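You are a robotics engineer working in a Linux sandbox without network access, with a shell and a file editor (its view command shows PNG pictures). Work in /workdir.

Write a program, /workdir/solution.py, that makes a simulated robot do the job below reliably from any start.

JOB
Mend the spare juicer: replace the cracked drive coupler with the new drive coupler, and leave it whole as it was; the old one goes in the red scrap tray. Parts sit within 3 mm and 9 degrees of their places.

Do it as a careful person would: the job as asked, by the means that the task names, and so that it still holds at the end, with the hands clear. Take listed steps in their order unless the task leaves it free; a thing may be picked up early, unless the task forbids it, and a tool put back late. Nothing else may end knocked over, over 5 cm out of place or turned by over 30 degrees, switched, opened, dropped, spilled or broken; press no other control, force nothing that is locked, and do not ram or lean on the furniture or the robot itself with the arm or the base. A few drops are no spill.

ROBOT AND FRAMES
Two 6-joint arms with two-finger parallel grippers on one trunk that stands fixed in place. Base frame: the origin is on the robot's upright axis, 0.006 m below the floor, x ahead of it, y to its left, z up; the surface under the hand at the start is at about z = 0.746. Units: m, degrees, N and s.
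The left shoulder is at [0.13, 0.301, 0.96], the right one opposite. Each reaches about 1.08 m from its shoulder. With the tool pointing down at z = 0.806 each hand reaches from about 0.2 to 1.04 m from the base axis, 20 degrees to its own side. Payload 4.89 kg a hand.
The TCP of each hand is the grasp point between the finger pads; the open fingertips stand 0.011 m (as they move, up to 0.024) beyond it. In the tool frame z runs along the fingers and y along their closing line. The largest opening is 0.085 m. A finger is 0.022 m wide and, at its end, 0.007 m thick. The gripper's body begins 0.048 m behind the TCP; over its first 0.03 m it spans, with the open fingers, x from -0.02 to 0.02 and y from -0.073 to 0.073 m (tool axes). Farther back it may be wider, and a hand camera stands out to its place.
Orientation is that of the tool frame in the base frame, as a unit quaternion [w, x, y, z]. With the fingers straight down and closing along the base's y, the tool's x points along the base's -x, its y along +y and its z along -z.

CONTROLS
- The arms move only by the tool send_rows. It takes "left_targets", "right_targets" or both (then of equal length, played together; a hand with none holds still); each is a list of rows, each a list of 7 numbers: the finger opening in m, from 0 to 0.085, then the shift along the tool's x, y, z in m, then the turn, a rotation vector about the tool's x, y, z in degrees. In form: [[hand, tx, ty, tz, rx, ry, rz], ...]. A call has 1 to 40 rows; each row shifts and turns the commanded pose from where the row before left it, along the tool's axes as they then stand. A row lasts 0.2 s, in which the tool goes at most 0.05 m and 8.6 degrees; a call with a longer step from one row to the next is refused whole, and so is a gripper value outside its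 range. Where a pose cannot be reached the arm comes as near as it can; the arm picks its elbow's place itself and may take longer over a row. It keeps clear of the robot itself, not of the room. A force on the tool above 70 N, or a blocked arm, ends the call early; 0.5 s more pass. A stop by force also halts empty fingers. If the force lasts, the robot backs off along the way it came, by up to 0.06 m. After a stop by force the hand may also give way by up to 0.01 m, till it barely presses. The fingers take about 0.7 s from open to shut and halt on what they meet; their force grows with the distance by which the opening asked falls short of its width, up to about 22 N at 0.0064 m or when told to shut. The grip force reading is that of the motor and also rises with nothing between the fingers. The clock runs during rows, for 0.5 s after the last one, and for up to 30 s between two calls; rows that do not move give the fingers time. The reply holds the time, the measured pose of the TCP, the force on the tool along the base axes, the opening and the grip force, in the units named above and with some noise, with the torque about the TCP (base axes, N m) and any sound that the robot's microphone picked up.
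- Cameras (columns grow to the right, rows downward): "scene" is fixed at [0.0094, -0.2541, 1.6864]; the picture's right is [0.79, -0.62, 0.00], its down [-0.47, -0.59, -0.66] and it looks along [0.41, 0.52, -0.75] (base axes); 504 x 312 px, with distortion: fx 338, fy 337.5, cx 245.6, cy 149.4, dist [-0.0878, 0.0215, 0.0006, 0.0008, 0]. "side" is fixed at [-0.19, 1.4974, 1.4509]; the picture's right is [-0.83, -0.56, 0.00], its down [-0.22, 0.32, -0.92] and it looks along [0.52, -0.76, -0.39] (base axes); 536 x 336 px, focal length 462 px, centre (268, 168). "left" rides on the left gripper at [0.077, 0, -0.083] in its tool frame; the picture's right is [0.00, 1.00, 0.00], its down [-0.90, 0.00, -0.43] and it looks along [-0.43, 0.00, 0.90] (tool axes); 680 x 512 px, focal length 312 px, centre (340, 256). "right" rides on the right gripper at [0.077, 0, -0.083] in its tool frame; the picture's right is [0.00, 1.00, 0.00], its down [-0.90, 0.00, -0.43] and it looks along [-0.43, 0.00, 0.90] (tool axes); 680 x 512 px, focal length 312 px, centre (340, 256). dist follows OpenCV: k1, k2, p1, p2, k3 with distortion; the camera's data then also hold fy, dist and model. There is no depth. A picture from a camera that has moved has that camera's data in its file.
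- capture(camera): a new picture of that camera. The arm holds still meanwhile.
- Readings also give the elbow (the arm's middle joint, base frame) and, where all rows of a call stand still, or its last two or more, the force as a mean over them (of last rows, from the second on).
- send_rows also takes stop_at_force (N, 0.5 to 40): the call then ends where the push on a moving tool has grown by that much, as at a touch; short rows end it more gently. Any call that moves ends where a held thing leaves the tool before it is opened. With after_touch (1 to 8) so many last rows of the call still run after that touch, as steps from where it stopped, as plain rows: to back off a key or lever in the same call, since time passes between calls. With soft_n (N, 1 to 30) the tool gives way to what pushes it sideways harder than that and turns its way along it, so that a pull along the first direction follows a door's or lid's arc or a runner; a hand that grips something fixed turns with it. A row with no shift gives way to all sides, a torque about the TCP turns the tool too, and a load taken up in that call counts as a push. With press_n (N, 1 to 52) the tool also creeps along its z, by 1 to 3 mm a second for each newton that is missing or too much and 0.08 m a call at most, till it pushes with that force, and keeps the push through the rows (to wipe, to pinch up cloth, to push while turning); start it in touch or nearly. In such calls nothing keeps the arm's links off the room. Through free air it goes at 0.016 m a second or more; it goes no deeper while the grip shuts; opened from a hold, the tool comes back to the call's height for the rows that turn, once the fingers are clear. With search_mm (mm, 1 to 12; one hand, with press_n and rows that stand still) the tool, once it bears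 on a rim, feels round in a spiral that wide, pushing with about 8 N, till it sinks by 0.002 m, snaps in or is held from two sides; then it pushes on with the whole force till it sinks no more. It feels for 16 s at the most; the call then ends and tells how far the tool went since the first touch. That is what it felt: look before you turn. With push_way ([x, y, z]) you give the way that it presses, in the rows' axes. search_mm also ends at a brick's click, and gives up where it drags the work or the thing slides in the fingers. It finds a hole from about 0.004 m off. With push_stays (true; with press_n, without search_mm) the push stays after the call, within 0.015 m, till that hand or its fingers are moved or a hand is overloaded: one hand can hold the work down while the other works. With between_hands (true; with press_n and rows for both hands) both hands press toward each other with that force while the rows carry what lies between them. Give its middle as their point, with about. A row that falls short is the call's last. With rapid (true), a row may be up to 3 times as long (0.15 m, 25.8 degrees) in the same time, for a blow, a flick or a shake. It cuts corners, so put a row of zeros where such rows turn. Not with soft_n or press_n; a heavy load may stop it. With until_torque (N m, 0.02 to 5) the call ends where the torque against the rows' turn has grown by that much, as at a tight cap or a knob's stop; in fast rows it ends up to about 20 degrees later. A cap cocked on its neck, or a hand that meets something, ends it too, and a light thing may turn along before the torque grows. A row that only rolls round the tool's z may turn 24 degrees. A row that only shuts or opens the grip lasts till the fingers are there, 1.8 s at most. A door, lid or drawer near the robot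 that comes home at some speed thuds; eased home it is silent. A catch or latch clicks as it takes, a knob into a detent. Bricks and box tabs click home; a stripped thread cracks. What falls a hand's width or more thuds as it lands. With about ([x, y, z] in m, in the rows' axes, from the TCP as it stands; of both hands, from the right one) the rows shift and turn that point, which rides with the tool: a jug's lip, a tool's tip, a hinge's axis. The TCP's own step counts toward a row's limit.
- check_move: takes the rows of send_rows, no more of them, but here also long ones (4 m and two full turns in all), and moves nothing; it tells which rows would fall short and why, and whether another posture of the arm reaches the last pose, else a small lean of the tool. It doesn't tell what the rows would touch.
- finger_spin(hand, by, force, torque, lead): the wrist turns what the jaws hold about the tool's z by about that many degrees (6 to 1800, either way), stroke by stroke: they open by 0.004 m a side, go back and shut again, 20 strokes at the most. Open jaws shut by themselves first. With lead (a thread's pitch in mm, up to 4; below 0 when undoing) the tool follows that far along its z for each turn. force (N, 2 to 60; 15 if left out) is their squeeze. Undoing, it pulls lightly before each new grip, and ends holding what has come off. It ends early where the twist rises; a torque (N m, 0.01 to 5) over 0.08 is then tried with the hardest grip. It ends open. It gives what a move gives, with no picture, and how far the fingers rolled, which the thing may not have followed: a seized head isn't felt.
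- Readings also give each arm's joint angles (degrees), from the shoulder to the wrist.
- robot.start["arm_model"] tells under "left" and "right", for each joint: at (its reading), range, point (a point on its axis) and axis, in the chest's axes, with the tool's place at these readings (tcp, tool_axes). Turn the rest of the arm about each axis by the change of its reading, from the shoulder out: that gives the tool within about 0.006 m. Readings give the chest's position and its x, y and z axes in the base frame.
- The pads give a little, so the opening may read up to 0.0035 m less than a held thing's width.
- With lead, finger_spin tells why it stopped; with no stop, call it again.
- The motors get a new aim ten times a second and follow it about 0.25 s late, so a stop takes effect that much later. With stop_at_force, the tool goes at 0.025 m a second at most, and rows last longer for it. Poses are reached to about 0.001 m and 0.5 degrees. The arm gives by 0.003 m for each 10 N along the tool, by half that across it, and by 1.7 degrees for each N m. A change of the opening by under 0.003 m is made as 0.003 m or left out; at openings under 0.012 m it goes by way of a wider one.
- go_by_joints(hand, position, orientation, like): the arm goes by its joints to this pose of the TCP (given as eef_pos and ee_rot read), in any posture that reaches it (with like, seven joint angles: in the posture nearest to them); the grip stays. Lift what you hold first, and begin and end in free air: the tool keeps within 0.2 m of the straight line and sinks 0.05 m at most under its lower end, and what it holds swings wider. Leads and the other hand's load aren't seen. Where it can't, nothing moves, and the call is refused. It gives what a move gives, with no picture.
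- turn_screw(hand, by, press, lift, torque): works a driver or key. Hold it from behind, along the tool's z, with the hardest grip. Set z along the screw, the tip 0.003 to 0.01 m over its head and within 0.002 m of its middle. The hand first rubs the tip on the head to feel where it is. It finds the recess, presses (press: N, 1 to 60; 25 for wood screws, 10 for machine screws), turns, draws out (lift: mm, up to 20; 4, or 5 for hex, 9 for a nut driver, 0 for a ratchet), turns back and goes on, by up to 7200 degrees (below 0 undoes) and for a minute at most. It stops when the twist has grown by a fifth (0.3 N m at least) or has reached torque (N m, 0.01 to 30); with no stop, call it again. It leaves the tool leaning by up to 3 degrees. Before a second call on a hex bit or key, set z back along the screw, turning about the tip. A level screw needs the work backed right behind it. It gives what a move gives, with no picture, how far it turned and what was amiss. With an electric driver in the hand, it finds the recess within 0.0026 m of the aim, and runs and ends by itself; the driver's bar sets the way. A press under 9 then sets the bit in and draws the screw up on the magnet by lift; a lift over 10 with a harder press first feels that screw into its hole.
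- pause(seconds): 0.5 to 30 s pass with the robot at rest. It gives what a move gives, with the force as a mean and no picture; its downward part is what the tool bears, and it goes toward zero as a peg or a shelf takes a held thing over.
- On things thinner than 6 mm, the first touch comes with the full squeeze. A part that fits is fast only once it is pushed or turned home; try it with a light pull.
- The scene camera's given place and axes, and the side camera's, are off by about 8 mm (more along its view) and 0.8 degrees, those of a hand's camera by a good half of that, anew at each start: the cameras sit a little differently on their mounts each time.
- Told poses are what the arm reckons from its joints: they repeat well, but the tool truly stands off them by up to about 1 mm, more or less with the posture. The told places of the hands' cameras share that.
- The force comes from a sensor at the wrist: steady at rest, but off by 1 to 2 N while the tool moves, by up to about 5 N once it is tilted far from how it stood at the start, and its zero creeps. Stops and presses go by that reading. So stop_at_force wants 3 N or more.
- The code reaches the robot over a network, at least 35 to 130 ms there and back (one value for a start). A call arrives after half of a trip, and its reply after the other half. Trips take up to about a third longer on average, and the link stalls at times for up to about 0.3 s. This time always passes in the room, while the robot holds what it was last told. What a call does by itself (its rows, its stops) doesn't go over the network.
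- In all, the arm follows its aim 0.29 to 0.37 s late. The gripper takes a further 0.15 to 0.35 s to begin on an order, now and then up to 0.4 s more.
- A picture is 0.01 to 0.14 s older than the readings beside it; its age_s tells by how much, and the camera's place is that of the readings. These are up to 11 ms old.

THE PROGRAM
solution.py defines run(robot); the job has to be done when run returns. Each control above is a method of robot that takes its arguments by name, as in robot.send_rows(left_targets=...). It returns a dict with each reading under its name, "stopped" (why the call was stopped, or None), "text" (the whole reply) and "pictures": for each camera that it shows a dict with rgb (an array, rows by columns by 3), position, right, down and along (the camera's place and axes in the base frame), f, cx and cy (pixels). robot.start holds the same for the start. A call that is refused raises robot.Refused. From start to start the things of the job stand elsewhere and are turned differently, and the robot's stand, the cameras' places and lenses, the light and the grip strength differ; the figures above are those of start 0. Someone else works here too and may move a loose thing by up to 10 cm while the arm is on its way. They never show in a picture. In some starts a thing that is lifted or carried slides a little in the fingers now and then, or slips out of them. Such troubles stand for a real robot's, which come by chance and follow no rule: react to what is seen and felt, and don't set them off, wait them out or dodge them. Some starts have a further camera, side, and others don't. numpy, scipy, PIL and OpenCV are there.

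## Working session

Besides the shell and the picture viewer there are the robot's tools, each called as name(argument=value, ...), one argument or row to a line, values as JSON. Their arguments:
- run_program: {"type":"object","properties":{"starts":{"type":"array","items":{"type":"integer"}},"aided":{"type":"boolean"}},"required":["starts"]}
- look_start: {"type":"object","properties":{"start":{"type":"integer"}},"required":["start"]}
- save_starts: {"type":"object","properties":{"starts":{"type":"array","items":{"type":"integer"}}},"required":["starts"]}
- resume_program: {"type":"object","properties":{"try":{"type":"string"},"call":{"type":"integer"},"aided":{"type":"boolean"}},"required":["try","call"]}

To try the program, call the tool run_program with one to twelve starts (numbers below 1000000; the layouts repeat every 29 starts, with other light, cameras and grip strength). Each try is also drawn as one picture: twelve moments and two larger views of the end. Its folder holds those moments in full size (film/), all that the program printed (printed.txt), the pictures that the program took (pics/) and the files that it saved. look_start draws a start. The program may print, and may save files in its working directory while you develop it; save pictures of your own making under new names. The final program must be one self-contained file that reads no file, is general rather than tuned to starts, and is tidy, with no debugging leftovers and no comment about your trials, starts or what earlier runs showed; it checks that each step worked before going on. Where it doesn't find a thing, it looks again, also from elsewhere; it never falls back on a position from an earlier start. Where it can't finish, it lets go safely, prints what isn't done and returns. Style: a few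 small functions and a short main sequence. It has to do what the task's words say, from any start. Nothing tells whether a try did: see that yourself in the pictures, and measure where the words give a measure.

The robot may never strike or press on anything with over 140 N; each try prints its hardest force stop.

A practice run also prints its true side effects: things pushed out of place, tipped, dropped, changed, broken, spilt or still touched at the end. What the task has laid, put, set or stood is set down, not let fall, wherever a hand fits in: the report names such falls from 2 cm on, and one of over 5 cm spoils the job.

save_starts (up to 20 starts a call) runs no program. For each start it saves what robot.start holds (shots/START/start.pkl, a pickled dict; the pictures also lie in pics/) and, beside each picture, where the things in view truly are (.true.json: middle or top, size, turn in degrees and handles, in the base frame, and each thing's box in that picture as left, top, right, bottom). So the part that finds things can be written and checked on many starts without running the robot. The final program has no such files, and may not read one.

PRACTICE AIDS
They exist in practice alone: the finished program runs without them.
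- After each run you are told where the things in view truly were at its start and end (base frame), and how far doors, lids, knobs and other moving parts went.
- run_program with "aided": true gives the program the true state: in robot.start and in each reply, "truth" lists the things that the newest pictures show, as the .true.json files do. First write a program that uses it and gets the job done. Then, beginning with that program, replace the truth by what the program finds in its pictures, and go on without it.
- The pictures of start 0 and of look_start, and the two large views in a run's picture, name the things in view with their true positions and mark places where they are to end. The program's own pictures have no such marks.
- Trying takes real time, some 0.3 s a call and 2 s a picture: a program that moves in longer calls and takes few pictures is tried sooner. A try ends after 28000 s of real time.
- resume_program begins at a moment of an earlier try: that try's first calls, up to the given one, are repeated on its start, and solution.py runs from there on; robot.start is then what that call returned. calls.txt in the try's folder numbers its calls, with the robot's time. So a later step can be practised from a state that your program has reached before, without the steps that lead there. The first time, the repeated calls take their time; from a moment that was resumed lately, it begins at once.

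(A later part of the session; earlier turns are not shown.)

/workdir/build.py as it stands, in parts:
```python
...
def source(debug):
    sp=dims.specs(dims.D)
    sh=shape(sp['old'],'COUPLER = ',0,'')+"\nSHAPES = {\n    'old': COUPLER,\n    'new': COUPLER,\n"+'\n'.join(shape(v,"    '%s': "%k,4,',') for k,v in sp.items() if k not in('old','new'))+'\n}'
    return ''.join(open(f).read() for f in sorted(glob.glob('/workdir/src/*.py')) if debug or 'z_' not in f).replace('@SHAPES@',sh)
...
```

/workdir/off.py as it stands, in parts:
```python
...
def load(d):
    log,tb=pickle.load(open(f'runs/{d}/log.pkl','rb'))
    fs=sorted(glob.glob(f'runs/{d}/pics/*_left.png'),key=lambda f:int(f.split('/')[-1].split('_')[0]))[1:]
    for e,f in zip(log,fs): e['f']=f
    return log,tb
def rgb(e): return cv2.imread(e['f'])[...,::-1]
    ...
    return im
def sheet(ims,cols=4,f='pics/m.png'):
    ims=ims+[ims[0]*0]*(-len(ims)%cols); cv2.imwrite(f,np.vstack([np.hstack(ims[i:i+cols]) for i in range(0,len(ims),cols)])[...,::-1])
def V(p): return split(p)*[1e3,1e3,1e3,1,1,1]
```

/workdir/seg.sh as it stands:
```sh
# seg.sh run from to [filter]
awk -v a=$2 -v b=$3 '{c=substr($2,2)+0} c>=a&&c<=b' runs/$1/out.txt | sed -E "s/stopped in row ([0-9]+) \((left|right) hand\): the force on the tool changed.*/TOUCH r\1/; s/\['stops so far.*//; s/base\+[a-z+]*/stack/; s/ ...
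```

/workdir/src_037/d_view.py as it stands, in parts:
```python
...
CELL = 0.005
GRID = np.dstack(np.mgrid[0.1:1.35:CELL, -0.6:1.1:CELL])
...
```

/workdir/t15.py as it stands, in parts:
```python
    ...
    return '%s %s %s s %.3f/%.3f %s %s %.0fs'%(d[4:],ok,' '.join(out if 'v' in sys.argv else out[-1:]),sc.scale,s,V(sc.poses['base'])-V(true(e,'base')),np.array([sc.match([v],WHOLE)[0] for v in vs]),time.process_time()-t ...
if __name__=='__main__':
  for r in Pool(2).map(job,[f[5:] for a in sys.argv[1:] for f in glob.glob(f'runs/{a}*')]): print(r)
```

run_program(
  starts=[3012,3013,3014,3015,3016,3017,3018,3019,3020,3021,3022,3023],
  aided=true,
)

```text
start 3012: the program ran to its end; ended at 527 s after 199 calls; force stops 0; side effects: none; picture: runs/038_start3012/film.png
truly, at the start (base frame, m): spare juicer middle [0.537, 0.245, 0.791], turned -113.0 degrees; new drive coupler middle [0.366, 0.442, 0.765], turned -32.0 degrees; juicer bowl middle [0.523, 0.251, 0.858], turned -113.0 degrees; pulp strainer middle [0.537, 0.245, 0.887], turned -113.0 degrees; reamer cone middle [0.537, 0.245, 0.904], turned -113.0 degrees; juicer cover middle [0.537, 0.245, 0.927], turned -113.0 degrees; scrap tray top [0.344, -0.103, 0.735], turned -89.0 degrees; spare juicer leaflet middle [0.768, 0.498, 0.872], turned -84.0 degrees; red scrap tray middle [0.344, -0.103, 0.745], turned -89.0 degrees
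truly, at the end (base frame, m): spare juicer middle [0.537, 0.245, 0.791], turned -113.0 degrees; new drive coupler middle [0.538, 0.245, 0.863], turned -24.0 degrees; juicer bowl middle [0.524, 0.25, 0.858], turned -113.0 degrees; pulp strainer middle [0.538, 0.244, 0.887], turned -113.0 degrees; reamer cone middle [0.537, 0.245, 0.904], turned -114.0 degrees; juicer cover middle [0.539, 0.245, 0.927], turned -114.0 degrees; cracked drive coupler middle [0.338, -0.102, 0.768], turned -114.0 degrees; scrap tray top [0.344, -0.103, 0.735], turned -89.0 degrees; spare juicer leaflet middle [0.768, 0.498, 0.872], turned -84.0 degrees
The juicer is mended.

start 3013: the program ran to its end; ended at 676 s after 240 calls; force stops 0; side effects: none; picture: runs/038_start3013/film.png
truly, at the start (base frame, m): spare juicer middle [0.844, 0.189, 0.806], turned -135.0 degrees; new drive coupler middle [0.692, 0.075, 0.779], turned -43.0 degrees; juicer bowl middle [0.834, 0.2, 0.873], turned -135.0 degrees; pulp strainer middle [0.844, 0.189, 0.902], turned -135.0 degrees; reamer cone middle [0.844, 0.189, 0.919], turned -135.0 degrees; juicer cover middle [0.844, 0.189, 0.942], turned -135.0 degrees; scrap tray top [0.502, -0.19, 0.75], turned -126.0 degrees; red scrap tray middle [0.502, -0.19, 0.761], turned -126.0 degrees
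truly, at the end (base frame, m): spare juicer middle [0.844, 0.189, 0.806], turned -135.0 degrees; new drive coupler middle [0.844, 0.189, 0.878], turned -44.0 degrees; juicer bowl middle [0.834, 0.199, 0.873], turned -135.0 degrees; pulp strainer middle [0.844, 0.188, 0.902], turned -134.0 degrees; reamer cone middle [0.844, 0.189, 0.919], turned -135.0 degrees; juicer cover middle [0.845, 0.188, 0.942], turned -139.0 degrees; cracked drive coupler middle [0.501, -0.192, 0.783], turned -135.0 degrees; scrap tray top [0.502, -0.19, 0.75], turned -126.0 degrees; spare juicer leaflet middle [1.139, 0.077, 0.886], turned -110.0 degrees
cone: stopped in row 8 (left hand): the held thing left the tool; the commanded pose is now the measured one; trying again
cone: it slipped out of the fingers; trying again
The juicer is mended.

start 3014: the program ran to its end; ended at 546 s after 209 calls; force stops 0; side effects: none; picture: runs/038_start3014/film.png
truly, at the start (base frame, m): spare juicer middle [0.688, 0.168, 0.803], turned -34.0 degrees; new drive coupler middle [0.48, 0.325, 0.777], turned 177.0 degrees; juicer bowl middle [0.679, 0.156, 0.868], turned -34.0 degrees; pulp strainer middle [0.688, 0.168, 0.897], turned -34.0 degrees; reamer cone middle [0.688, 0.168, 0.913], turned -34.0 degrees; juicer cover middle [0.688, 0.168, 0.935], turned -34.0 degrees; scrap tray top [0.629, -0.169, 0.749], turned -76.0 degrees; red scrap tray middle [0.629, -0.169, 0.761], turned -76.0 degrees
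truly, at the end (base frame, m): spare juicer middle [0.688, 0.168, 0.803], turned -34.0 degrees; new drive coupler middle [0.688, 0.168, 0.873], turned 147.0 degrees; juicer bowl middle [0.679, 0.155, 0.868], turned -34.0 degrees; pulp strainer middle [0.688, 0.168, 0.897], turned -35.0 degrees; reamer cone middle [0.687, 0.168, 0.913], turned -33.0 degrees; juicer cover middle [0.688, 0.167, 0.935], turned -34.0 degrees; cracked drive coupler middle [0.623, -0.171, 0.781], turned -34.0 degrees; scrap tray top [0.629, -0.169, 0.749], turned -76.0 degrees
The juicer is mended.

start 3015: the program ran to its end; ended at 502 s after 198 calls; force stops 0; side effects: none; picture: runs/038_start3015/film.png
truly, at the start (base frame, m): spare juicer middle [0.759, 0.17, 0.811], turned -149.0 degrees; new drive coupler middle [0.811, 0.325, 0.784], turned -30.0 degrees; juicer bowl middle [0.751, 0.183, 0.879], turned -149.0 degrees; pulp strainer middle [0.759, 0.17, 0.909], turned -149.0 degrees; reamer cone middle [0.759, 0.17, 0.925], turned -149.0 degrees; juicer cover middle [0.759, 0.17, 0.948], turned -149.0 degrees; scrap tray top [0.49, -0.138, 0.753], turned -125.0 degrees; red scrap tray middle [0.49, -0.138, 0.764], turned -125.0 degrees
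truly, at the end (base frame, m): spare juicer middle [0.759, 0.17, 0.811], turned -149.0 degrees; new drive coupler middle [0.759, 0.17, 0.884], turned -60.0 degrees; juicer bowl middle [0.751, 0.183, 0.879], turned -149.0 degrees; pulp strainer middle [0.759, 0.17, 0.909], turned -150.0 degrees; reamer cone middle [0.759, 0.17, 0.926], turned -150.0 degrees; juicer cover middle [0.759, 0.17, 0.948], turned -150.0 degrees; cracked drive coupler middle [0.489, -0.141, 0.787], turned -150.0 degrees; scrap tray top [0.49, -0.138, 0.753], turned -125.0 degrees; spare juicer leaflet middle [1.108, 0.151, 0.88], turned -112.0 degrees
The juicer is mended.

start 3016: the program ran to its end; ended at 574 s after 216 calls; force stops 0; side effects: none; picture: runs/038_start3016/film.png
truly, at the start (base frame, m): spare juicer middle [0.472, 0.342, 0.804], turned -49.0 degrees; new drive coupler middle [0.322, 0.452, 0.778], turned 20.0 degrees; juicer bowl middle [0.461, 0.332, 0.867], turned -49.0 degrees; pulp strainer middle [0.472, 0.342, 0.895], turned -49.0 degrees; reamer cone middle [0.472, 0.342, 0.911], turned -49.0 degrees; juicer cover middle [0.472, 0.342, 0.933], turned -49.0 degrees; scrap tray top [0.404, -0.042, 0.751], turned -79.0 degrees; red scrap tray middle [0.404, -0.042, 0.762], turned -79.0 degrees; spare juicer leaflet middle [0.684, 0.702, 0.89], turned -90.0 degrees
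truly, at the end (base frame, m): spare juicer middle [0.472, 0.342, 0.804], turned -49.0 degrees; new drive coupler middle [0.472, 0.342, 0.872], turned 41.0 degrees; juicer bowl middle [0.461, 0.332, 0.867], turned -50.0 degrees; pulp strainer middle [0.473, 0.342, 0.895], turned -48.0 degrees; reamer cone middle [0.472, 0.341, 0.911], turned -50.0 degrees; juicer cover middle [0.474, 0.342, 0.933], turned -50.0 degrees; cracked drive coupler middle [0.406, -0.045, 0.782], turned -49.0 degrees; scrap tray top [0.404, -0.042, 0.751], turned -79.0 degrees
The juicer is mended.

start 3017: the program ran to its end; ended at 539 s after 207 calls; force stops 0; side effects: none; picture: runs/038_start3017/film.png
truly, at the start (base frame, m): spare juicer middle [0.708, 0.138, 0.808], turned -110.0 degrees; new drive coupler middle [0.542, 0.447, 0.782], turned 174.0 degrees; juicer bowl middle [0.694, 0.144, 0.874], turned -110.0 degrees; pulp strainer middle [0.708, 0.138, 0.903], turned -110.0 degrees; reamer cone middle [0.708, 0.138, 0.919], turned -110.0 degrees; juicer cover middle [0.708, 0.138, 0.941], turned -110.0 degrees; scrap tray top [0.602, -0.145, 0.753], turned -84.0 degrees; red scrap tray middle [0.602, -0.145, 0.764], turned -84.0 degrees
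truly, at the end (base frame, m): spare juicer middle [0.708, 0.138, 0.808], turned -110.0 degrees; new drive coupler middle [0.708, 0.139, 0.879], turned 161.0 degrees; juicer bowl middle [0.693, 0.144, 0.874], turned -109.0 degrees; pulp strainer middle [0.708, 0.139, 0.903], turned -109.0 degrees; reamer cone middle [0.708, 0.139, 0.919], turned -109.0 degrees; juicer cover middle [0.708, 0.139, 0.941], turned -109.0 degrees; cracked drive coupler middle [0.602, -0.148, 0.786], turned -109.0 degrees; scrap tray top [0.602, -0.145, 0.753], turned -84.0 degrees
The juicer is mended.

start 3018: the program ran to its end; ended at 677 s after 220 calls; force stops 0; side effects: none; picture: runs/038_start3018/film.png
truly, at the start (base frame, m): spare juicer middle [0.592, 0.161, 0.796], turned -91.0 degrees; new drive coupler middle [0.471, 0.312, 0.769], turned -87.0 degrees; juicer bowl middle [0.577, 0.161, 0.864], turned -91.0 degrees; pulp strainer middle [0.592, 0.161, 0.894], turned -91.0 degrees; reamer cone middle [0.592, 0.161, 0.911], turned -91.0 degrees; juicer cover middle [0.592, 0.161, 0.935], turned -91.0 degrees; scrap tray top [0.462, -0.178, 0.738], turned -81.0 degrees; red scrap tray middle [0.462, -0.178, 0.749], turned -81.0 degrees; spare juicer leaflet middle [0.665, 0.577, 0.863], turned -93.0 degrees
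truly, at the end (base frame, m): 
cone: it did not come down on a free spot; trying again
cone: it slipped out of the fingers; trying again
strainer: stopped in row 8 (left hand): the held thing left the tool; the commanded pose is now the measured one; trying again
Stopped: the strainer was not found. Not done: fitting the strainer, fitting the cone, fitting the cover

start 3019: the program ran to its end; ended at 590 s after 224 calls; force stops 0; side effects: none; picture: runs/038_start3019/film.png
truly, at the start (base frame, m): spare juicer middle [0.85, 0.193, 0.8], turned -4.0 degrees; new drive coupler middle [0.798, 0.35, 0.773], turned -123.0 degrees; juicer bowl middle [0.849, 0.178, 0.867], turned -4.0 degrees; pulp strainer middle [0.85, 0.193, 0.897], turned -4.0 degrees; reamer cone middle [0.85, 0.193, 0.913], turned -4.0 degrees; juicer cover middle [0.85, 0.193, 0.936], turned -4.0 degrees; scrap tray top [0.73, -0.191, 0.744], turned -84.0 degrees
truly, at the end (base frame, m): spare juicer middle [0.85, 0.193, 0.8], turned -4.0 degrees; new drive coupler middle [0.85, 0.192, 0.872], turned -95.0 degrees; juicer bowl middle [0.849, 0.177, 0.867], turned -4.0 degrees; pulp strainer middle [0.85, 0.192, 0.897], turned -6.0 degrees; reamer cone middle [0.851, 0.193, 0.913], turned 85.0 degrees; juicer cover middle [0.85, 0.192, 0.936], turned -5.0 degrees; cracked drive coupler middle [0.726, -0.189, 0.777], turned -6.0 degrees; scrap tray top [0.73, -0.191, 0.744], turned -84.0 degrees
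cone: stopped in row 13 (left hand): the held thing left the tool; the commanded pose is now the measured one; trying again
The juicer is mended.

start 3020: the program ran to its end; ended at 519 s after 201 calls; force stops 0; side effects: none; picture: runs/038_start3020/film.png
truly, at the start (base frame, m): spare juicer middle [0.818, 0.155, 0.798], turned -77.0 degrees; new drive coupler middle [0.628, 0.332, 0.771], turned -22.0 degrees; juicer bowl middle [0.803, 0.152, 0.868], turned -77.0 degrees; pulp strainer middle [0.818, 0.155, 0.899], turned -77.0 degrees; reamer cone middle [0.818, 0.155, 0.916], turned -77.0 degrees; juicer cover middle [0.818, 0.155, 0.94], turned -77.0 degrees; scrap tray top [0.734, -0.146, 0.74], turned -79.0 degrees; red scrap tray middle [0.734, -0.146, 0.751], turned -79.0 degrees
truly, at the end (base frame, m): spare juicer middle [0.818, 0.155, 0.798], turned -77.0 degrees; new drive coupler middle [0.819, 0.155, 0.873], turned 13.0 degrees; juicer bowl middle [0.803, 0.151, 0.868], turned -77.0 degrees; pulp strainer middle [0.818, 0.154, 0.899], turned -79.0 degrees; reamer cone middle [0.818, 0.155, 0.917], turned -77.0 degrees; juicer cover middle [0.818, 0.155, 0.94], turned -77.0 degrees; cracked drive coupler middle [0.736, -0.149, 0.775], turned -77.0 degrees; scrap tray top [0.734, -0.146, 0.74], turned -79.0 degrees
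The juicer is mended.

start 3021: the program ran to its end; ended at 524 s after 195 calls; force stops 0; side effects: none; picture: runs/038_start3021/film.png
truly, at the start (base frame, m): spare juicer middle [0.717, 0.182, 0.796], turned -83.0 degrees; new drive coupler middle [0.494, 0.221, 0.769], turned 87.0 degrees; juicer bowl middle [0.701, 0.18, 0.866], turned -83.0 degrees; pulp strainer middle [0.717, 0.182, 0.897], turned -83.0 degrees; reamer cone middle [0.717, 0.182, 0.914], turned -83.0 degrees; juicer cover middle [0.717, 0.182, 0.938], turned -83.0 degrees; scrap tray top [0.454, -0.182, 0.738], turned -97.0 degrees; red scrap tray middle [0.454, -0.182, 0.749], turned -97.0 degrees
truly, at the end (base frame, m): spare juicer middle [0.717, 0.182, 0.796], turned -83.0 degrees; new drive coupler middle [0.717, 0.181, 0.871], turned 95.0 degrees; juicer bowl middle [0.702, 0.18, 0.866], turned -83.0 degrees; pulp strainer middle [0.717, 0.182, 0.897], turned -83.0 degrees; reamer cone middle [0.717, 0.182, 0.914], turned -84.0 degrees; juicer cover middle [0.718, 0.182, 0.938], turned -85.0 degrees; cracked drive coupler middle [0.453, -0.186, 0.773], turned -84.0 degrees; scrap tray top [0.455, -0.183, 0.738], turned -97.0 degrees; spare juicer leaflet middle [0.968, 0.402, 0.875], turned -98.0 degrees
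The juicer is mended.

start 3022: the program ran to its end; ended at 540 s after 202 calls; force stops 0; side effects: none; picture: runs/038_start3022/film.png
truly, at the start (base frame, m): spare juicer middle [0.552, 0.209, 0.804], turned -103.0 degrees; new drive coupler middle [0.372, 0.336, 0.779], turned 116.0 degrees; juicer bowl middle [0.538, 0.213, 0.867], turned -103.0 degrees; pulp strainer middle [0.552, 0.209, 0.895], turned -103.0 degrees; reamer cone middle [0.552, 0.209, 0.91], turned -103.0 degrees; juicer cover middle [0.552, 0.209, 0.932], turned -103.0 degrees; scrap tray top [0.367, -0.169, 0.752], turned -85.0 degrees; spare juicer leaflet middle [0.609, 0.565, 0.876], turned -97.0 degrees; red scrap tray middle [0.367, -0.169, 0.763], turned -85.0 degrees
truly, at the end (base frame, m): spare juicer middle [0.552, 0.209, 0.804], turned -103.0 degrees; new drive coupler middle [0.552, 0.209, 0.872], turned 77.0 degrees; juicer bowl middle [0.539, 0.212, 0.867], turned -103.0 degrees; pulp strainer middle [0.553, 0.208, 0.895], turned -103.0 degrees; reamer cone middle [0.552, 0.209, 0.91], turned -103.0 degrees; juicer cover middle [0.552, 0.208, 0.932], turned -102.0 degrees; cracked drive coupler middle [0.367, -0.172, 0.783], turned -102.0 degrees; scrap tray top [0.367, -0.169, 0.752], turned -85.0 degrees
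The juicer is mended.

start 3023: the program ran to its end; ended at 507 s after 211 calls; force stops 0; side effects: none; picture: runs/038_start3023/film.png
truly, at the start (base frame, m): spare juicer middle [0.823, 0.129, 0.806], turned 152.0 degrees; new drive coupler middle [0.962, 0.345, 0.779], turned 124.0 degrees; juicer bowl middle [0.83, 0.143, 0.875], turned 152.0 degrees; pulp strainer middle [0.823, 0.129, 0.905], turned 152.0 degrees; reamer cone middle [0.823, 0.129, 0.922], turned 152.0 degrees; juicer cover middle [0.823, 0.129, 0.945], turned 152.0 degrees; scrap tray top [0.492, -0.134, 0.749], turned -129.0 degrees; red scrap tray middle [0.492, -0.134, 0.759], turned -129.0 degrees
truly, at the end (base frame, m): spare juicer middle [0.823, 0.129, 0.806], turned 152.0 degrees; new drive coupler middle [0.823, 0.129, 0.88], turned 153.0 degrees; juicer bowl middle [0.888, -0.076, 0.774], turned 151.0 degrees; pulp strainer middle [0.701, -0.18, 0.763], turned 152.0 degrees; reamer cone middle [0.82, 0.3, 0.774], turned 153.0 degrees; juicer cover middle [0.671, 0.001, 0.783], turned 150.0 degrees; cracked drive coupler middle [0.492, -0.135, 0.783], turned 153.0 degrees; scrap tray top [0.492, -0.134, 0.749], turned -129.0 degrees; spare juicer leaflet middle [1.177, 0.09, 0.872], turned -146.0 degrees
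bowl: the left arm fell short; trying again
bowl: the left arm fell short; trying again
bowl: the left arm fell short; trying again
bowl: the left arm fell short; trying again
bowl: the left arm fell short; trying again
bowl: the left arm fell short; trying again
bowl: the left arm fell short; trying again
bowl: the left arm fell short; trying again
bowl: the left arm fell short; trying again
bowl: the left arm fell short; trying again
bowl: the left arm fell short; trying again
bowl: the left arm fell short; trying again
Stopped: the bowl could not be put in its place. Not done: fitting the bowl, fitting the strainer, fitting the cone, fitting the cover
```

```bash
cd /workdir && python3 rep.py 038; grep -n "> \(pick\|park\|seat\|search\|recover\)" runs/038_start3023/out.txt | awk '{print $2,$3,$4,$5,$6}' | tr '\n' ';' | cut -c1-900; echo; ./seg.sh 038_start3023 58 85 | cut -c1-170 | grep -v "fit p"
```

```text
3012 |new 22. 0.1 -1.2 |bow 5.7 |str 5.5 |con 5.6 |cov 5.3 # 
3013 |new 14.2 0. -9.9 |bow 5.6 |str 5.7 <rec con c167> <rec con c171> <sea con c175> <sea con c195> |con 7.1 |cov 5.8 # 
3014 |new 23. 0. -1.7 |bow 6.1 |str 5.7 |con 5.9 |cov 6.6 # 
3015 |new 23.6 0.1 -1.4 |bow 5.2 |str 5.3 |con 5.4 |cov 5.5 # 
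3016 |new 14.8 0.1 -7.3 |bow 13.7..(4)..5.8 |str 5.7 |con 6.2 |cov 5.8 # 
3017 |new 21.6 0.1 -1.1 <sea bow c131> |bow 6.1 |str 5.3 |con 6.8 |cov 5.7 # 
3018 <rec con c43> <rec con c49> <sea con c53> |new 5.5 0.1 -1.9 |bow 5.6 |str c186['heard: thud'] <rec str c186> <sea str c190> # 
3019 <rec con c41> <sea con c45> |new 24. 0. -1.0 |bow 13.7 6. |str 5.7 |con 24.4 6.3 |cov 6.6 # 
3020 |new 24. 0.1 -1.8 |bow 5.8 |str 5.7 |con 6.2 |cov 6.2 # 
3021 |new 18. -0.1 -0.5 |bow 5.3 |str 6. |con 6.3 |cov 7.7 # 
3022 |new 21. 0. -1.6 |bow 12.4 12.7 5.8 |str 5.1 |con 5.4 |cov 5.5 # 
3023 <rec bow c70> <rec bow c75> <rec bow c80> <rec bow c85> <rec bow c90> |new 24.3 0. -1.5 |bow <rec bow c166> |bow <rec bow c171> |bow <rec bow c176> |bow <rec bow c181> |bow <rec bow c186> |bow <rec bow c191> |bow <rec bow c196> <rec bow c199> # 
41 c17 > search ('new',);79 c22 > pick ('cover',);91 c27 > park cover;c36 > pick ('cone',) ;c41 > park cone ;c50 > pick ('strainer',) ;c55 > park strainer ;c64 > pick ('bowl',) ;c69 > park bowl ;c70 > recover bowl ;c74 > park bowl ;c75 > recover bowl ;c79 > park bowl ;c80 > recover bowl ;c84 > park bowl ;c85 > recover bowl ;c89 > park bowl ;c90 > recover bowl ;c94 > park bowl ;c104 > pick ('old',) ;c136 > pick ('new',) ;c141 > seat new ;c159 > pick ('bowl',) ;c165 > seat bowl ;c166 > recover bowl ;c170 > seat bowl ;c171 > recover bowl ;c175 > seat bowl ;c176 > recover bowl ;c180 > seat bowl ;c181 > recover bowl ;c185 > seat bowl ;c186 > recover bowl ;c190 > seat bowl ;c191 > recover bowl ;c195 > seat bowl ;c196 > recover bowl ;c199 > recover bowl ;c202 > park bowl ;

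c58 l 24 [644.3 -151.3 792.2 0.1 0.1 62.5] F [0.2 -0.4 0.2] o 5.1 42.1 TOUCH r21
c58 felt left [0.3 -0.9 14.4]
c59 l 1 [644.3 -151.3 792.2 0.1 0.1 62.5] F [0. -0.3 0.7] o 27.9 0.2 
c60 l 7 [643.4 -151.2 842. 0.1 0.1 62.5] F [-0.1 -0.3 -0.1] o 27.9 0.1 
c60 > confirm ('strainer',)
c61 l 6 [700.6 -180.3 826.6 0.1 0.1 62.5] F [-0.2 -0.4 0.6] o 85.3 0.0 
c62 rec True ERR strainer [-0.4 -0.5 1.1] yaw 0.2 tilt 0.0/0
c62 > locate ('bowl',)
c63 l 15 [823.6 128.4 956.2 -0.2 0.1 62.1] F [0. -0.4 0.4] o 85.3 0.1 
c64 rec True ERR base [-1.1 -0. 1.3] yaw 0.2 tilt 0.0/0
c64 > pick ('bowl',)
c64 > grip ('bowl',)
c65 l 7 [761.2 161.1 949.9 0.3 -0.1 62.1] F [0.4 -0.2 0.3] o 30.3 0.1 
c66 l 15 [761.6 160.7 898.5 -0.3 -0. 62.5] F [0.1 -0.1 0.5] o 29.9 0.1 
c66 felt left [0.3 -0. -0.9]
c67 l 1 [761.7 160.7 899.6 -0.4 -0.4 62.7] F [0.1 -0.5 1.8] o 4.8 41.1 
c68 l 13 [762.1 160.6 983.6 -0.2 0. 62.7] F [0. 0.1 -0.8] o 4.8 41.8 
c69 hold [-0.6 -67.8 -54.4 1.2 0.3 -0.4]
c69 > park bowl
c70 l 21 [796.2 55.1 1130.2 -0.3 -1.3 62.6] F [-0.2 -0.3 -0.8] o 4.8 41.3 
c70 > recover bowl
c71 l 8 [795.8 55.3 1129.7 -0.3 -1.1 62.6] F [0. -0.3 -0.5] o 4.8 40.8 
c72 l 8 [794.8 55.5 1133.6 -0.3 -1.3 62.6] F [0. -0.1 -1.2] o 4.8 41.1 
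c73 r 5 [359.9 -620. 1200.5 -0. -0.1 146.3] F [0.2 -0.1 -0.4] o 85.3 0.1 
c74 hold [-0.4 -67.7 -54.2 1.3 0.3 -0.3]
c74 > park bowl
c75 l 17 [795.3 50.3 1130.5 -0.3 -1.3 62.7] F [-0.1 -0.4 -0.4] o 4.8 40.8 
c75 > recover bowl
c76 l 8 [795.3 50.4 1130.5 -0.3 -1.3 62.7] F [-0.2 -0.2 -0.7] o 4.8 41.2 
c77 l 8 [794.6 50.9 1134.4 -0.4 -1.6 62.6] F [0.1 -0.2 -0.8] o 4.8 41.6 
c78 r 5 [359.9 -620. 1200.5 -0. -0.1 146.3] F [0.2 0.4 -0.6] o 85.3 0.2 
c79 hold [-0.6 -67.6 -54. 1.1 0.2 -0.3]
c79 > park bowl
c80 l 17 [795.1 44.3 1130.9 -0.4 -1.8 62.6] F [-0.2 -0.3 -0.3] o 4.8 41.0 
c80 > recover bowl
c81 l 8 [795. 44.4 1130.8 -0.4 -1.8 62.6] F [0. -0.2 -0.6] o 4.8 41.3 
c82 l 8 [794. 44.8 1135. -1. -2.1 62.6] F [-0.3 -0.5 -0.6] o 4.8 41.4 
c83 r 5 [359.9 -620. 1199.4 -0. 0.4 146.3] F [0.3 0.6 -0.2] o 85.3 0.1 
c84 hold [-0.1 -67.1 -55. 1.2 0.2 -0.3]
c84 > park bowl
c85 l 16 [794.6 40. 1132. -1. -2.1 62.6] F [-0.2 -0.3 -0.4] o 4.8 41.1 
c85 > recover bowl
```

```bash
cd /workdir && cat off.py | head -40; cat t25.py; cat > t50.py <<'E'
import sys,pickle,numpy as np,cv2,build
exec(build.source(False))
def tmap(run):
    log,tv=pickle.load(open(f'runs/{run}/log.pkl','rb'))
    im=np.dstack([tv['bare']*255,tv['top']*110,tv['tall']*255]).astype(np.uint8)
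    im=cv2.resize(im,None,fx=2,fy=2,interpolation=cv2.INTER_NEAREST)
    for k,t in log[-1]['truth'].items():
        c=(np.array(t['centre'][:2])-GRID[0,0])/CELL*2
        cv2.circle(im,(int(c[1]),int(c[0])),4,(255,255,255),-1); cv2.putText(im,k[-8:],(int(c[1]),int(c[0])),0,0.4,(0,255,255))
    return im
if __name__=='__main__':
    cv2.imwrite('pics/m.png',np.hstack([tmap(r) for r in sys.argv[1:]]))
E
python3 t50.py 038_start3023; cp pics/m.png pics/m2.png; python3 t25.py 038_start3023 0 1 2 3
```

```text
import pickle,glob,time,build
exec(build.source(False))
np.set_printoptions(precision=2,suppress=True,linewidth=200)
N=dict(cover='juicer cover',cone='reamer cone',strainer='pulp strainer',bowl='juicer bowl',old='cracked drive coupler',new='new drive coupler',tray='red scrap tray',base='spare juicer')
H=dict(cover=.0712, cone=.0543, strainer=.0333, bowl=.0543, old=.0635, new=.0635, base=.1142)
def load(d):
    log,tb=pickle.load(open(f'runs/{d}/log.pkl','rb'))
    fs=sorted(glob.glob(f'runs/{d}/pics/*_left.png'),key=lambda f:int(f.split('/')[-1].split('_')[0]))[1:]
    for e,f in zip(log,fs): e['f']=f
    return log,tb
def rgb(e): return cv2.imread(e['f'])[...,::-1]
def view(e): return View({**e['pic'],'rgb':rgb(e)},e['hand'],e['opening'])
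def scene(e,tb=None):
    t=Table()
    if tb: vars(t).update(tb)
    t.poses,t.scale,t.mount=dict(e['poses']),e['scale'],e['mount']; return t
def true(e,k):
    t=e['truth'][N[k]]; return shift(*t['centre'])@turn(z=t['yaw']-90)@shift(-0.0145*e['scale'] if k=='bowl' else 0,0,-H[k]*e['scale']/2)
def draw(sc,v,im,names,size=500,pad=12,dots=True):
    px=sc.project(v,sc.edges(v,names)[0])
    if not len(px): px=np.array([[0,0],[680,512.]])
    c=(px.min(0)+px.max(0))/2; w=np.ptp(px,axis=0).max()+2*pad; k=size/w
    M=np.array([[k,0,size/2-k*c[0]],[0,k,size/2-k*c[1]]])
    im=cv2.warpAffine(np.ascontiguousarray(im),M,(size,size),flags=cv2.INTER_CUBIC)
    if dots:
      for p in px@M[:,:2].T+M[:,2]: cv2.circle(im,tuple(np.int32(np.round(p*16))),14,(255,0,0),-1,cv2.LINE_AA,4)
    return im
def sheet(ims,cols=4,f='pics/m.png'):
    ims=ims+[ims[0]*0]*(-len(ims)%cols); cv2.imwrite(f,np.vstack([np.hstack(ims[i:i+cols]) for i in range(0,len(ims),cols)])[...,::-1])
def V(p): return split(p)*[1e3,1e3,1e3,1,1,1]
from off import *
import sys
log,tb=load(sys.argv[1]); sheet([cv2.resize(rgb(log[int(i)]),(453,341)) for i in sys.argv[2:]],4)Traceback (most recent call last):
  File "/workdir/t50.py", line 12, in <module>
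    cv2.imwrite('pics/m.png',np.hstack([tmap(r) for r in sys.argv[1:]]))
                                        ~~~~^^^
  File "/workdir/t50.py", line 8, in tmap
    c=(np.array(t['centre'][:2])-GRID[0,0])/CELL*2
                ~^^^^^^^^^^
KeyError: 'centre'
```

View /workdir/pics/m2.png

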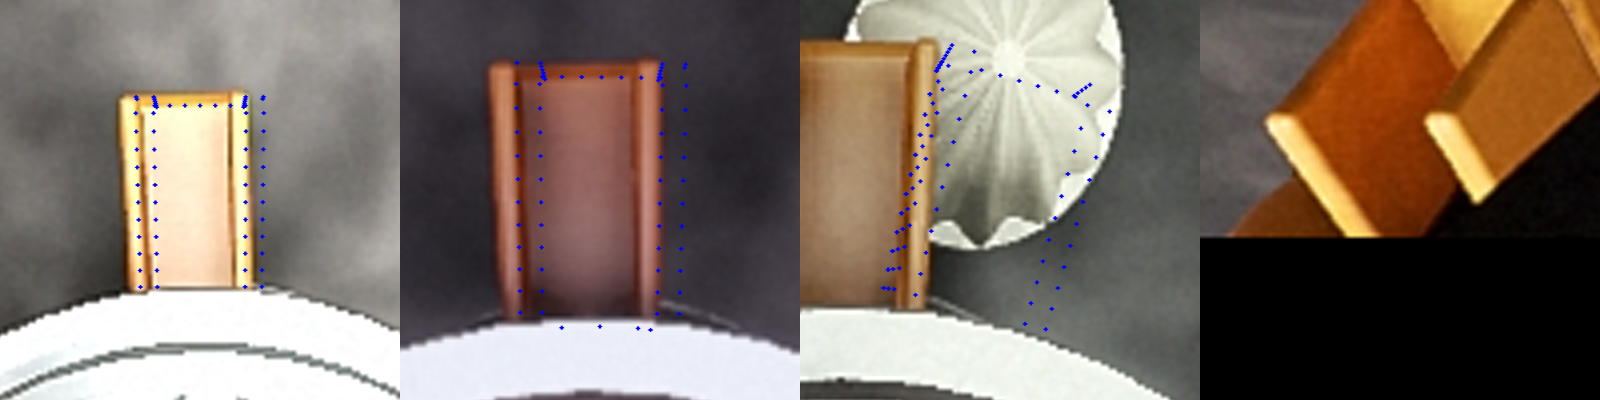

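View /workdir/pics/m.png

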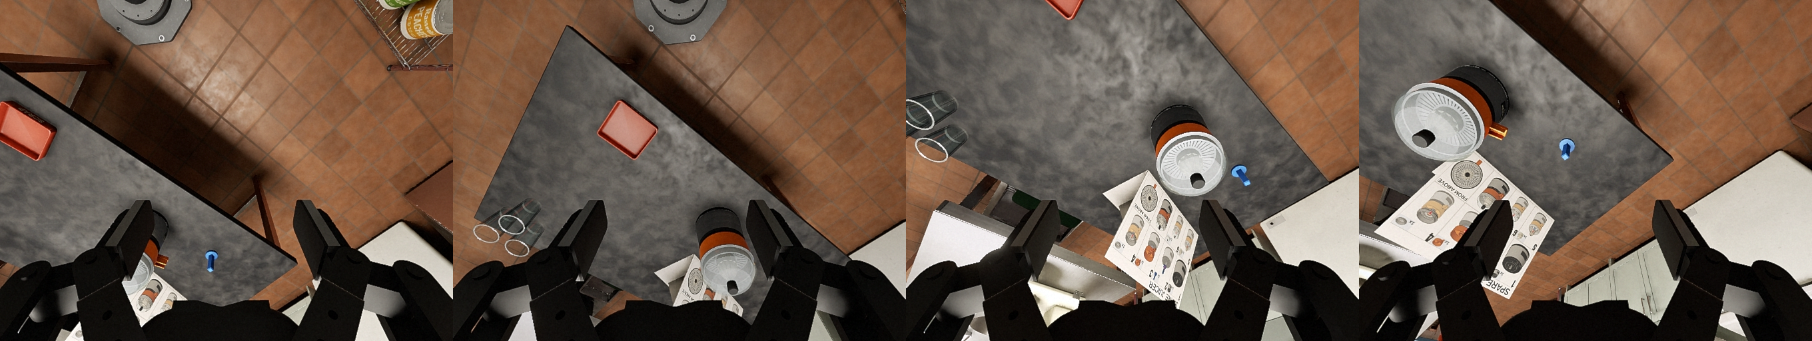

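```bash
cd /workdir && sed -i "s/for k,t in log\[-1\]\['truth'\].items():/for k,t in [(k,t) for k,t in log[-1]['truth'].items() if 'centre' in t]:/" t50.py && python3 t50.py 038_start3023 038_start3013
```

```text
(no output)
```

View /workdir/pics/m.png

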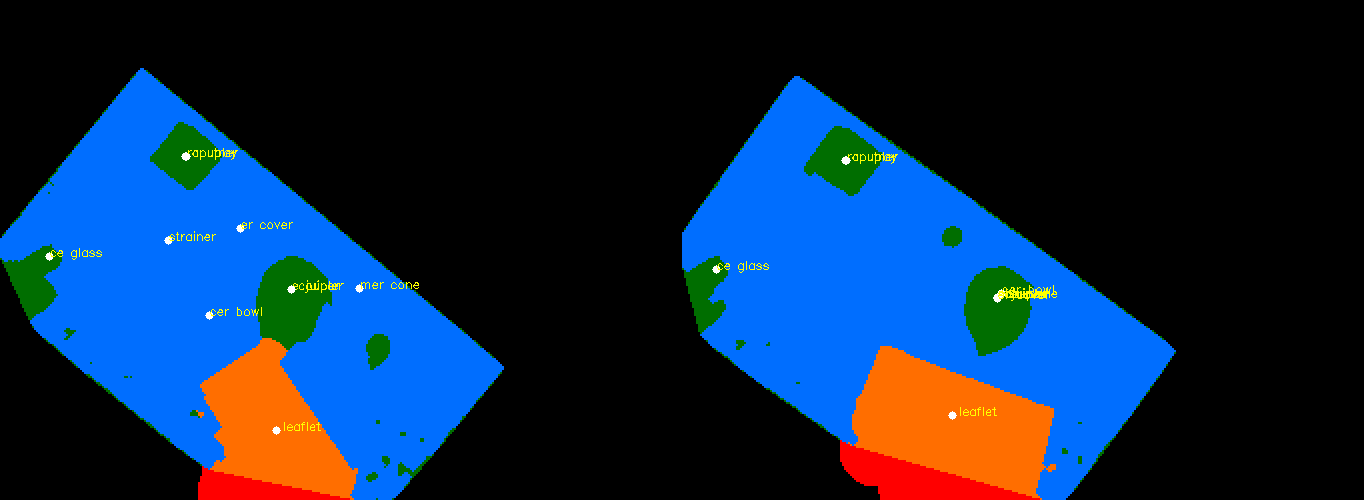

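```bash
cd /workdir && ./seg.sh 038_start3018 36 55 | grep -v "fit p" | cut -c1-130; echo; ./seg.sh 038_start3018 178 215 | cut -c1-150 | grep -v "^c[0-9]* [lr] .*85\.[0-9] 0"; python3 - <<'E'
from off import *
log,tb=load('038_start3018')
for i,e in enumerate(log):
    if i>45: print(i,e['truth']['pulp strainer']['centre'],e['truth']['pulp strainer']['tilt'],V(e['hand'])[:3])
E
```

```text
c36 l 5 [593.2 161.1 958.3 0.1 -0.1 179. ] F [0.3 0. 0.7] o 75.1 0.0 
c37 l 15 [593.3 161.2 909.2 -0.1 0.2 178.6] F [0.3 -0.7 0.2] o 75.1 0.1 
c37 felt left [0.6 -0. 0.5]
c38 l 1 [593.3 161.4 909.3 -0.1 0.2 178.6] F [0.2 -0.6 0.4] o 54.0 58.2 
c39 l 9 [593. 161.1 958.8 -0.1 0.2 178.6] F [0.6 -0.2 -0.6] o 54.0 58.3 
c40 hold [0.8 -0.6 -26. -0.9 -1.1 0.5]
c40 > park cone
c41 l 13 [430.9 -0.2 830.7 -0.8 -1.4 178.2] F [0. -0.1 -0.4] o 54.0 57.3 
c42 hold [1. -0.1 -26.1 0.4 -0.9 4.2]
c43 l 23 [431.2 -0.2 789.6 -0.8 -1.5 178.6] F [0.2 -0.5 0.1] o 46.4 56.0 TOUCH r13
c43 felt left [0.9 0. 42.5]
c43 > recover cone
c44 l 8 [431.2 -0.3 789.6 -0.8 -1.5 178.6] F [0.2 -0.2 0.3] o 46.4 55.3 
c45 l 7 [430.9 0.2 849.8 -1.2 -1.1 178.6] F [0.1 0. 0. ] o 35.6 0.1 stopped in row 7 (left hand): the held thing left the tool; th
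c46 r 5 [360.1 -620.1 1200.2 0.2 -0.1 146.4] F [0.5 0.2 0.2] o 85.2 0.0 
c47 hold [1. -0.1 -26.1 0.4 -0.9 4.2]
c47 > park cone
c48 l 19 [430.6 419. 831. 0.3 -0.8 174.7] F [0.2 -0.5 0. ] o 0.0 47.3 
c49 > recover cone
c50 l 8 [430.6 419. 831. 0.3 -0.8 174.7] F [0.3 -0.6 0.3] o 0.0 47.5 
c51 l 1 [430.6 419. 831. 0.3 -0.8 174.7] F [0.4 -0.6 0.1] o 20.0 0.1 
c52 l 8 [430.2 419.7 891.5 0.3 -0.8 174.7] F [0.4 -0.2 -0.2] o 20.0 0.0 
c53 r 5 [360.1 -620.1 1200.1 0.2 -0.1 146.4] F [0. 0.1 0.1] o 85.2 0.1 
c53 > locate ('cone',)
c53 > search ('cone',)
c54 l 7 [429.9 419.4 994.8 0.2 -0. 179.7] F [0.5 -0.3 0.1] o 84.8 0.0 

c178 fit p50 bowl 0.78 [592.7 161.8 835.8 -0. 0. 179.8] ERR bowl [0.2 0.8 1. ] yaw -0.2 tilt 0.0/0
c178 rec True ERR bowl [0.2 0.8 1. ] yaw -0.2 tilt 0.0/0
c178 > locate ('strainer',)
c180 fit p51 strainer 0.76 [429.9 601.1 735.5 -0. 0. 178.6] ERR strainer [-0.1 1.1 0.4] yaw -3.4 tilt 0.0/0
c180 rec True ERR strainer [-0.1 1.1 0.4] yaw -3.4 tilt 0.0/0
c180 > pick ('strainer',)
c180 > grip ('strainer',)
c181 l 6 [428. 538.6 832.3 -0.2 -0.1 178.5] F [0.3 -0.7 0.9] o 28.9 0.0 
c182 l 15 [428.2 538.9 782. 0.1 0.3 178.5] F [0.5 -0.2 1. ] o 28.3 0.0 
c182 felt left [-0.2 0.5 0.2]
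c183 l 1 [428.1 538.8 782. 0.1 0.3 179. ] F [0.5 -0.2 1.2] o 5.2 57.1 
c184 l 8 [427.7 538.4 821.7 -0.1 0.3 179. ] F [0.1 -0.4 -1.8] o 5.2 56.7 
c185 fit p52 strainer 0.77 [429.3 601.9 775.3 -0.2 0.2 178.6] ERR strainer [0.4 0.9 1.2] yaw -3.4 tilt 0.3/0
c185 hold [-0.8 -63.6 -46.2 0.1 0.1 -0.4]
c185 > seat strainer
c186 l 29 [459.3 510. 1088.6 0.5 0.3 179. ] F [0.8 -0.5 0.9] o 0.0 46.8 stopped in row 8 (left hand): the held thing left the tool; the commanded pose
c186 > recover strainer
c187 l 8 [459.5 509.8 1088.5 0.3 0.5 179. ] F [0.2 -0.4 0.8] o 0.0 47.3 
c188 l 1 [459.5 509.8 1088.5 0.3 0.5 179. ] F [0.3 0. 0.7] o 20.0 0.1 
c189 l 8 [459.3 509.6 1148.1 0.3 0.5 179. ] F [0.1 -0.4 0.5] o 20.0 0.1 
c190 r 5 [360.1 -620.2 1200.3 -0.1 0.1 146.1] F [0.7 0.5 0.5] o 54.3 0.2 
c190 > locate ('strainer',)
c190 > search ('strainer',)
c191 l 9 [461.4 573.9 995.2 0.2 -0.1 -159. ] F [0.4 -0.4 0.9] o 84.8 0.0 
c193 l 18 [461.3 573.8 1034.3 0. -0.2 -59.1] F [0.2 -0.2 0.6] o 84.8 0.0 
c194 fit p54 strainer 0.56 [470.4 469.1 736.5 -1.3 -1. 179.6] ERR strainer [41.1 -131.5 -37.6] yaw -2.4 tilt 1.6/0
c195 l 22 [469.8 469. 819.6 -0.1 0.2 179.5] F [0. -0.4 1.1] o 84.8 0.0 
c196 fit p55 strainer 0.44 [469.6 468.7 735.9 -0. 0. 179.6] ERR strainer [40.6 -132.3 -38.2] yaw -2.4 tilt 0.0/0
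c196 rec False ERR strainer [41.1 -131.5 -37.6] yaw -2.4 tilt 1.6/0
c197 l 16 [460.8 573.9 1034.6 0.1 -0.1 101.1] F [0.2 -0.1 0.6] o 84.8 0.0 
c198 fit p56 strainer 0.58 [470.4 469.2 736.8 -1.1 -0.4 179.6] ERR strainer [41.3 -131.5 -37.3] yaw -2.4 tilt 1.2/0
c199 l 16 [470.2 468.7 818.9 -0.5 0. 179.7] F [0.2 -0.1 0.5] o 84.8 0.0 
c200 fit p57 strainer 0.41 [469.8 468.5 738.1 0. 0. 179.6] ERR strainer [40.8 -132.5 -36. ] yaw -2.4 tilt 0.0/0
c200 rec False ERR strainer [41.3 -131.5 -37.3] yaw -2.4 tilt 1.2/0
c201 l 16 [419.3 398.2 1209.4 0. 0.2 179.7] F [0.4 -0.4 0.3] o 84.8 0.1 
c202 l 3 [420.6 400.1 1210.6 0.2 -0.2 -179.9] F [-0.2 -0.5 0.4] o 84.8 0.0 
c203 fit p58 strainer 0.58 [470.3 468.9 737.4 -1.7 -1.2 179.6] ERR strainer [40.9 -131.6 -36.7] yaw -2.4 tilt 2.1/0
c204 l 16 [469.4 469.8 820.3 0.1 0.1 179.7] F [-0.1 -0.2 1. ] o 84.8 0.0 
c205 fit p59 strainer 0.40 [469.8 468.5 738.5 0. -0. 179.6] ERR strainer [40.8 -132.5 -35.6] yaw -2.4 tilt 0.0/0
c205 rec False ERR strainer [40.9 -131.6 -36.7] yaw -2.4 tilt 2.1/0
c206 l 26 [419.3 0.6 1210.2 -0.1 -0.1 -179.9] F [0.5 -0.4 0.6] o 84.8 0.2 
c207 fit p60 strainer 0.59 [470.6 468.7 736. 0.9 -2.3 179.6] ERR strainer [40.8 -132.5 -38.1] yaw -2.4 tilt 2.5/0
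c208 l 26 [469.9 468.7 820.3 -0. 0. 179.5] F [0.3 -0.3 0.7] o 84.8 0.1 
c209 fit p61 strainer 0.43 [469.8 468.5 735.2 -0. 0. 179.6] ERR strainer [40.8 -132.5 -38.9] yaw -2.4 tilt 0.0/0
c209 rec False ERR strainer [40.8 -132.5 -38.1] yaw -2.4 tilt 2.5/0
c210 l 29 [660.8 0.1 1209.2 0.2 -10.1 -179.8] F [0.1 0.4 0.6] o 84.8 0.0 
c211 fit p62 strainer 0.62 [470.2 467.9 736. 0.1 -0.7 179.6] ERR strainer [41. -133.1 -38.2] yaw -2.4 tilt 0.8/0
c212 l 29 [470.9 466.4 816.5 -0.2 -0.1 179.5] F [0.3 -0.1 0.7] o 84.8 0.1 
c213 fit p63 strainer 0.42 [469.6 468.6 735.3 -0. 0. 179.6] ERR strainer [40.6 -132.4 -38.8] yaw -2.4 tilt 0.0/0
c213 rec False ERR strainer [41. -133.1 -38.2] yaw -2.4 tilt 0.8/0
c214 l 24 [751.9 399.6 1208.6 0.1 -9.9 179.7] F [-0.5 -0.2 0.8] o 84.8 0.1 
c215 l 3 [750.2 399.8 1209.9 0.1 -9.9 -179.8] F [-0.5 0. 0.8] o 84.8 0.0 
46 [0.43, 0.6, 0.753] 0 [592.6 161.6 945.3]
47 [0.43, 0.6, 0.753] 0 [820.3  30.9 837.9]
48 [0.43, 0.6, 0.753] 0 [819.   99.3 828. ]
49 [0.43, 0.6, 0.753] 0 [592.6 229.4 967.3]
50 [0.43, 0.6, 0.753] 0 [592.3 160.6 938.9]
51 [0.43, 0.6, 0.753] 0 [430.3 601.1 815.3]
52 [0.429, 0.601, 0.792] 0 [427.7 538.4 821.7]
53 [0.429, 0.601, 0.792] 0 [461.4 573.9 995.2]
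54 [0.429, 0.601, 0.792] 0 [ 461.3  573.8 1034.3]
55 [0.429, 0.601, 0.792] 0 [469.8 469.  819.6]
56 [0.429, 0.601, 0.792] 0 [ 460.8  573.9 1034.6]
57 [0.429, 0.601, 0.792] 0 [470.2 468.7 818.9]
58 [0.429, 0.601, 0.792] 0 [ 420.6  400.1 1210.6]
59 [0.429, 0.601, 0.792] 0 [469.4 469.8 820.3]
60 [0.429, 0.601, 0.792] 0 [ 419.3    0.6 1210.2]
61 [0.429, 0.601, 0.792] 0 [469.9 468.7 820.3]
62 [0.429, 0.601, 0.792] 0 [ 660.8    0.1 1209.2]
63 [0.429, 0.601, 0.792] 0 [470.9 466.4 816.5]
64 [0.429, 0.601, 0.792] 0 [ 750.2  399.8 1209.9]
```

```bash
cd /workdir && cat > t51.py <<'E'
from off import *
from t50 import tmap
log,tb=load('038_start3018')
sheet([cv2.resize(tmap('038_start3018')[...,::-1],(453,341))]+[cv2.resize(rgb(log[i]),(453,341)) for i in (0,58,55)],4)
E
python3 t51.py
```

```text
(no output)
```

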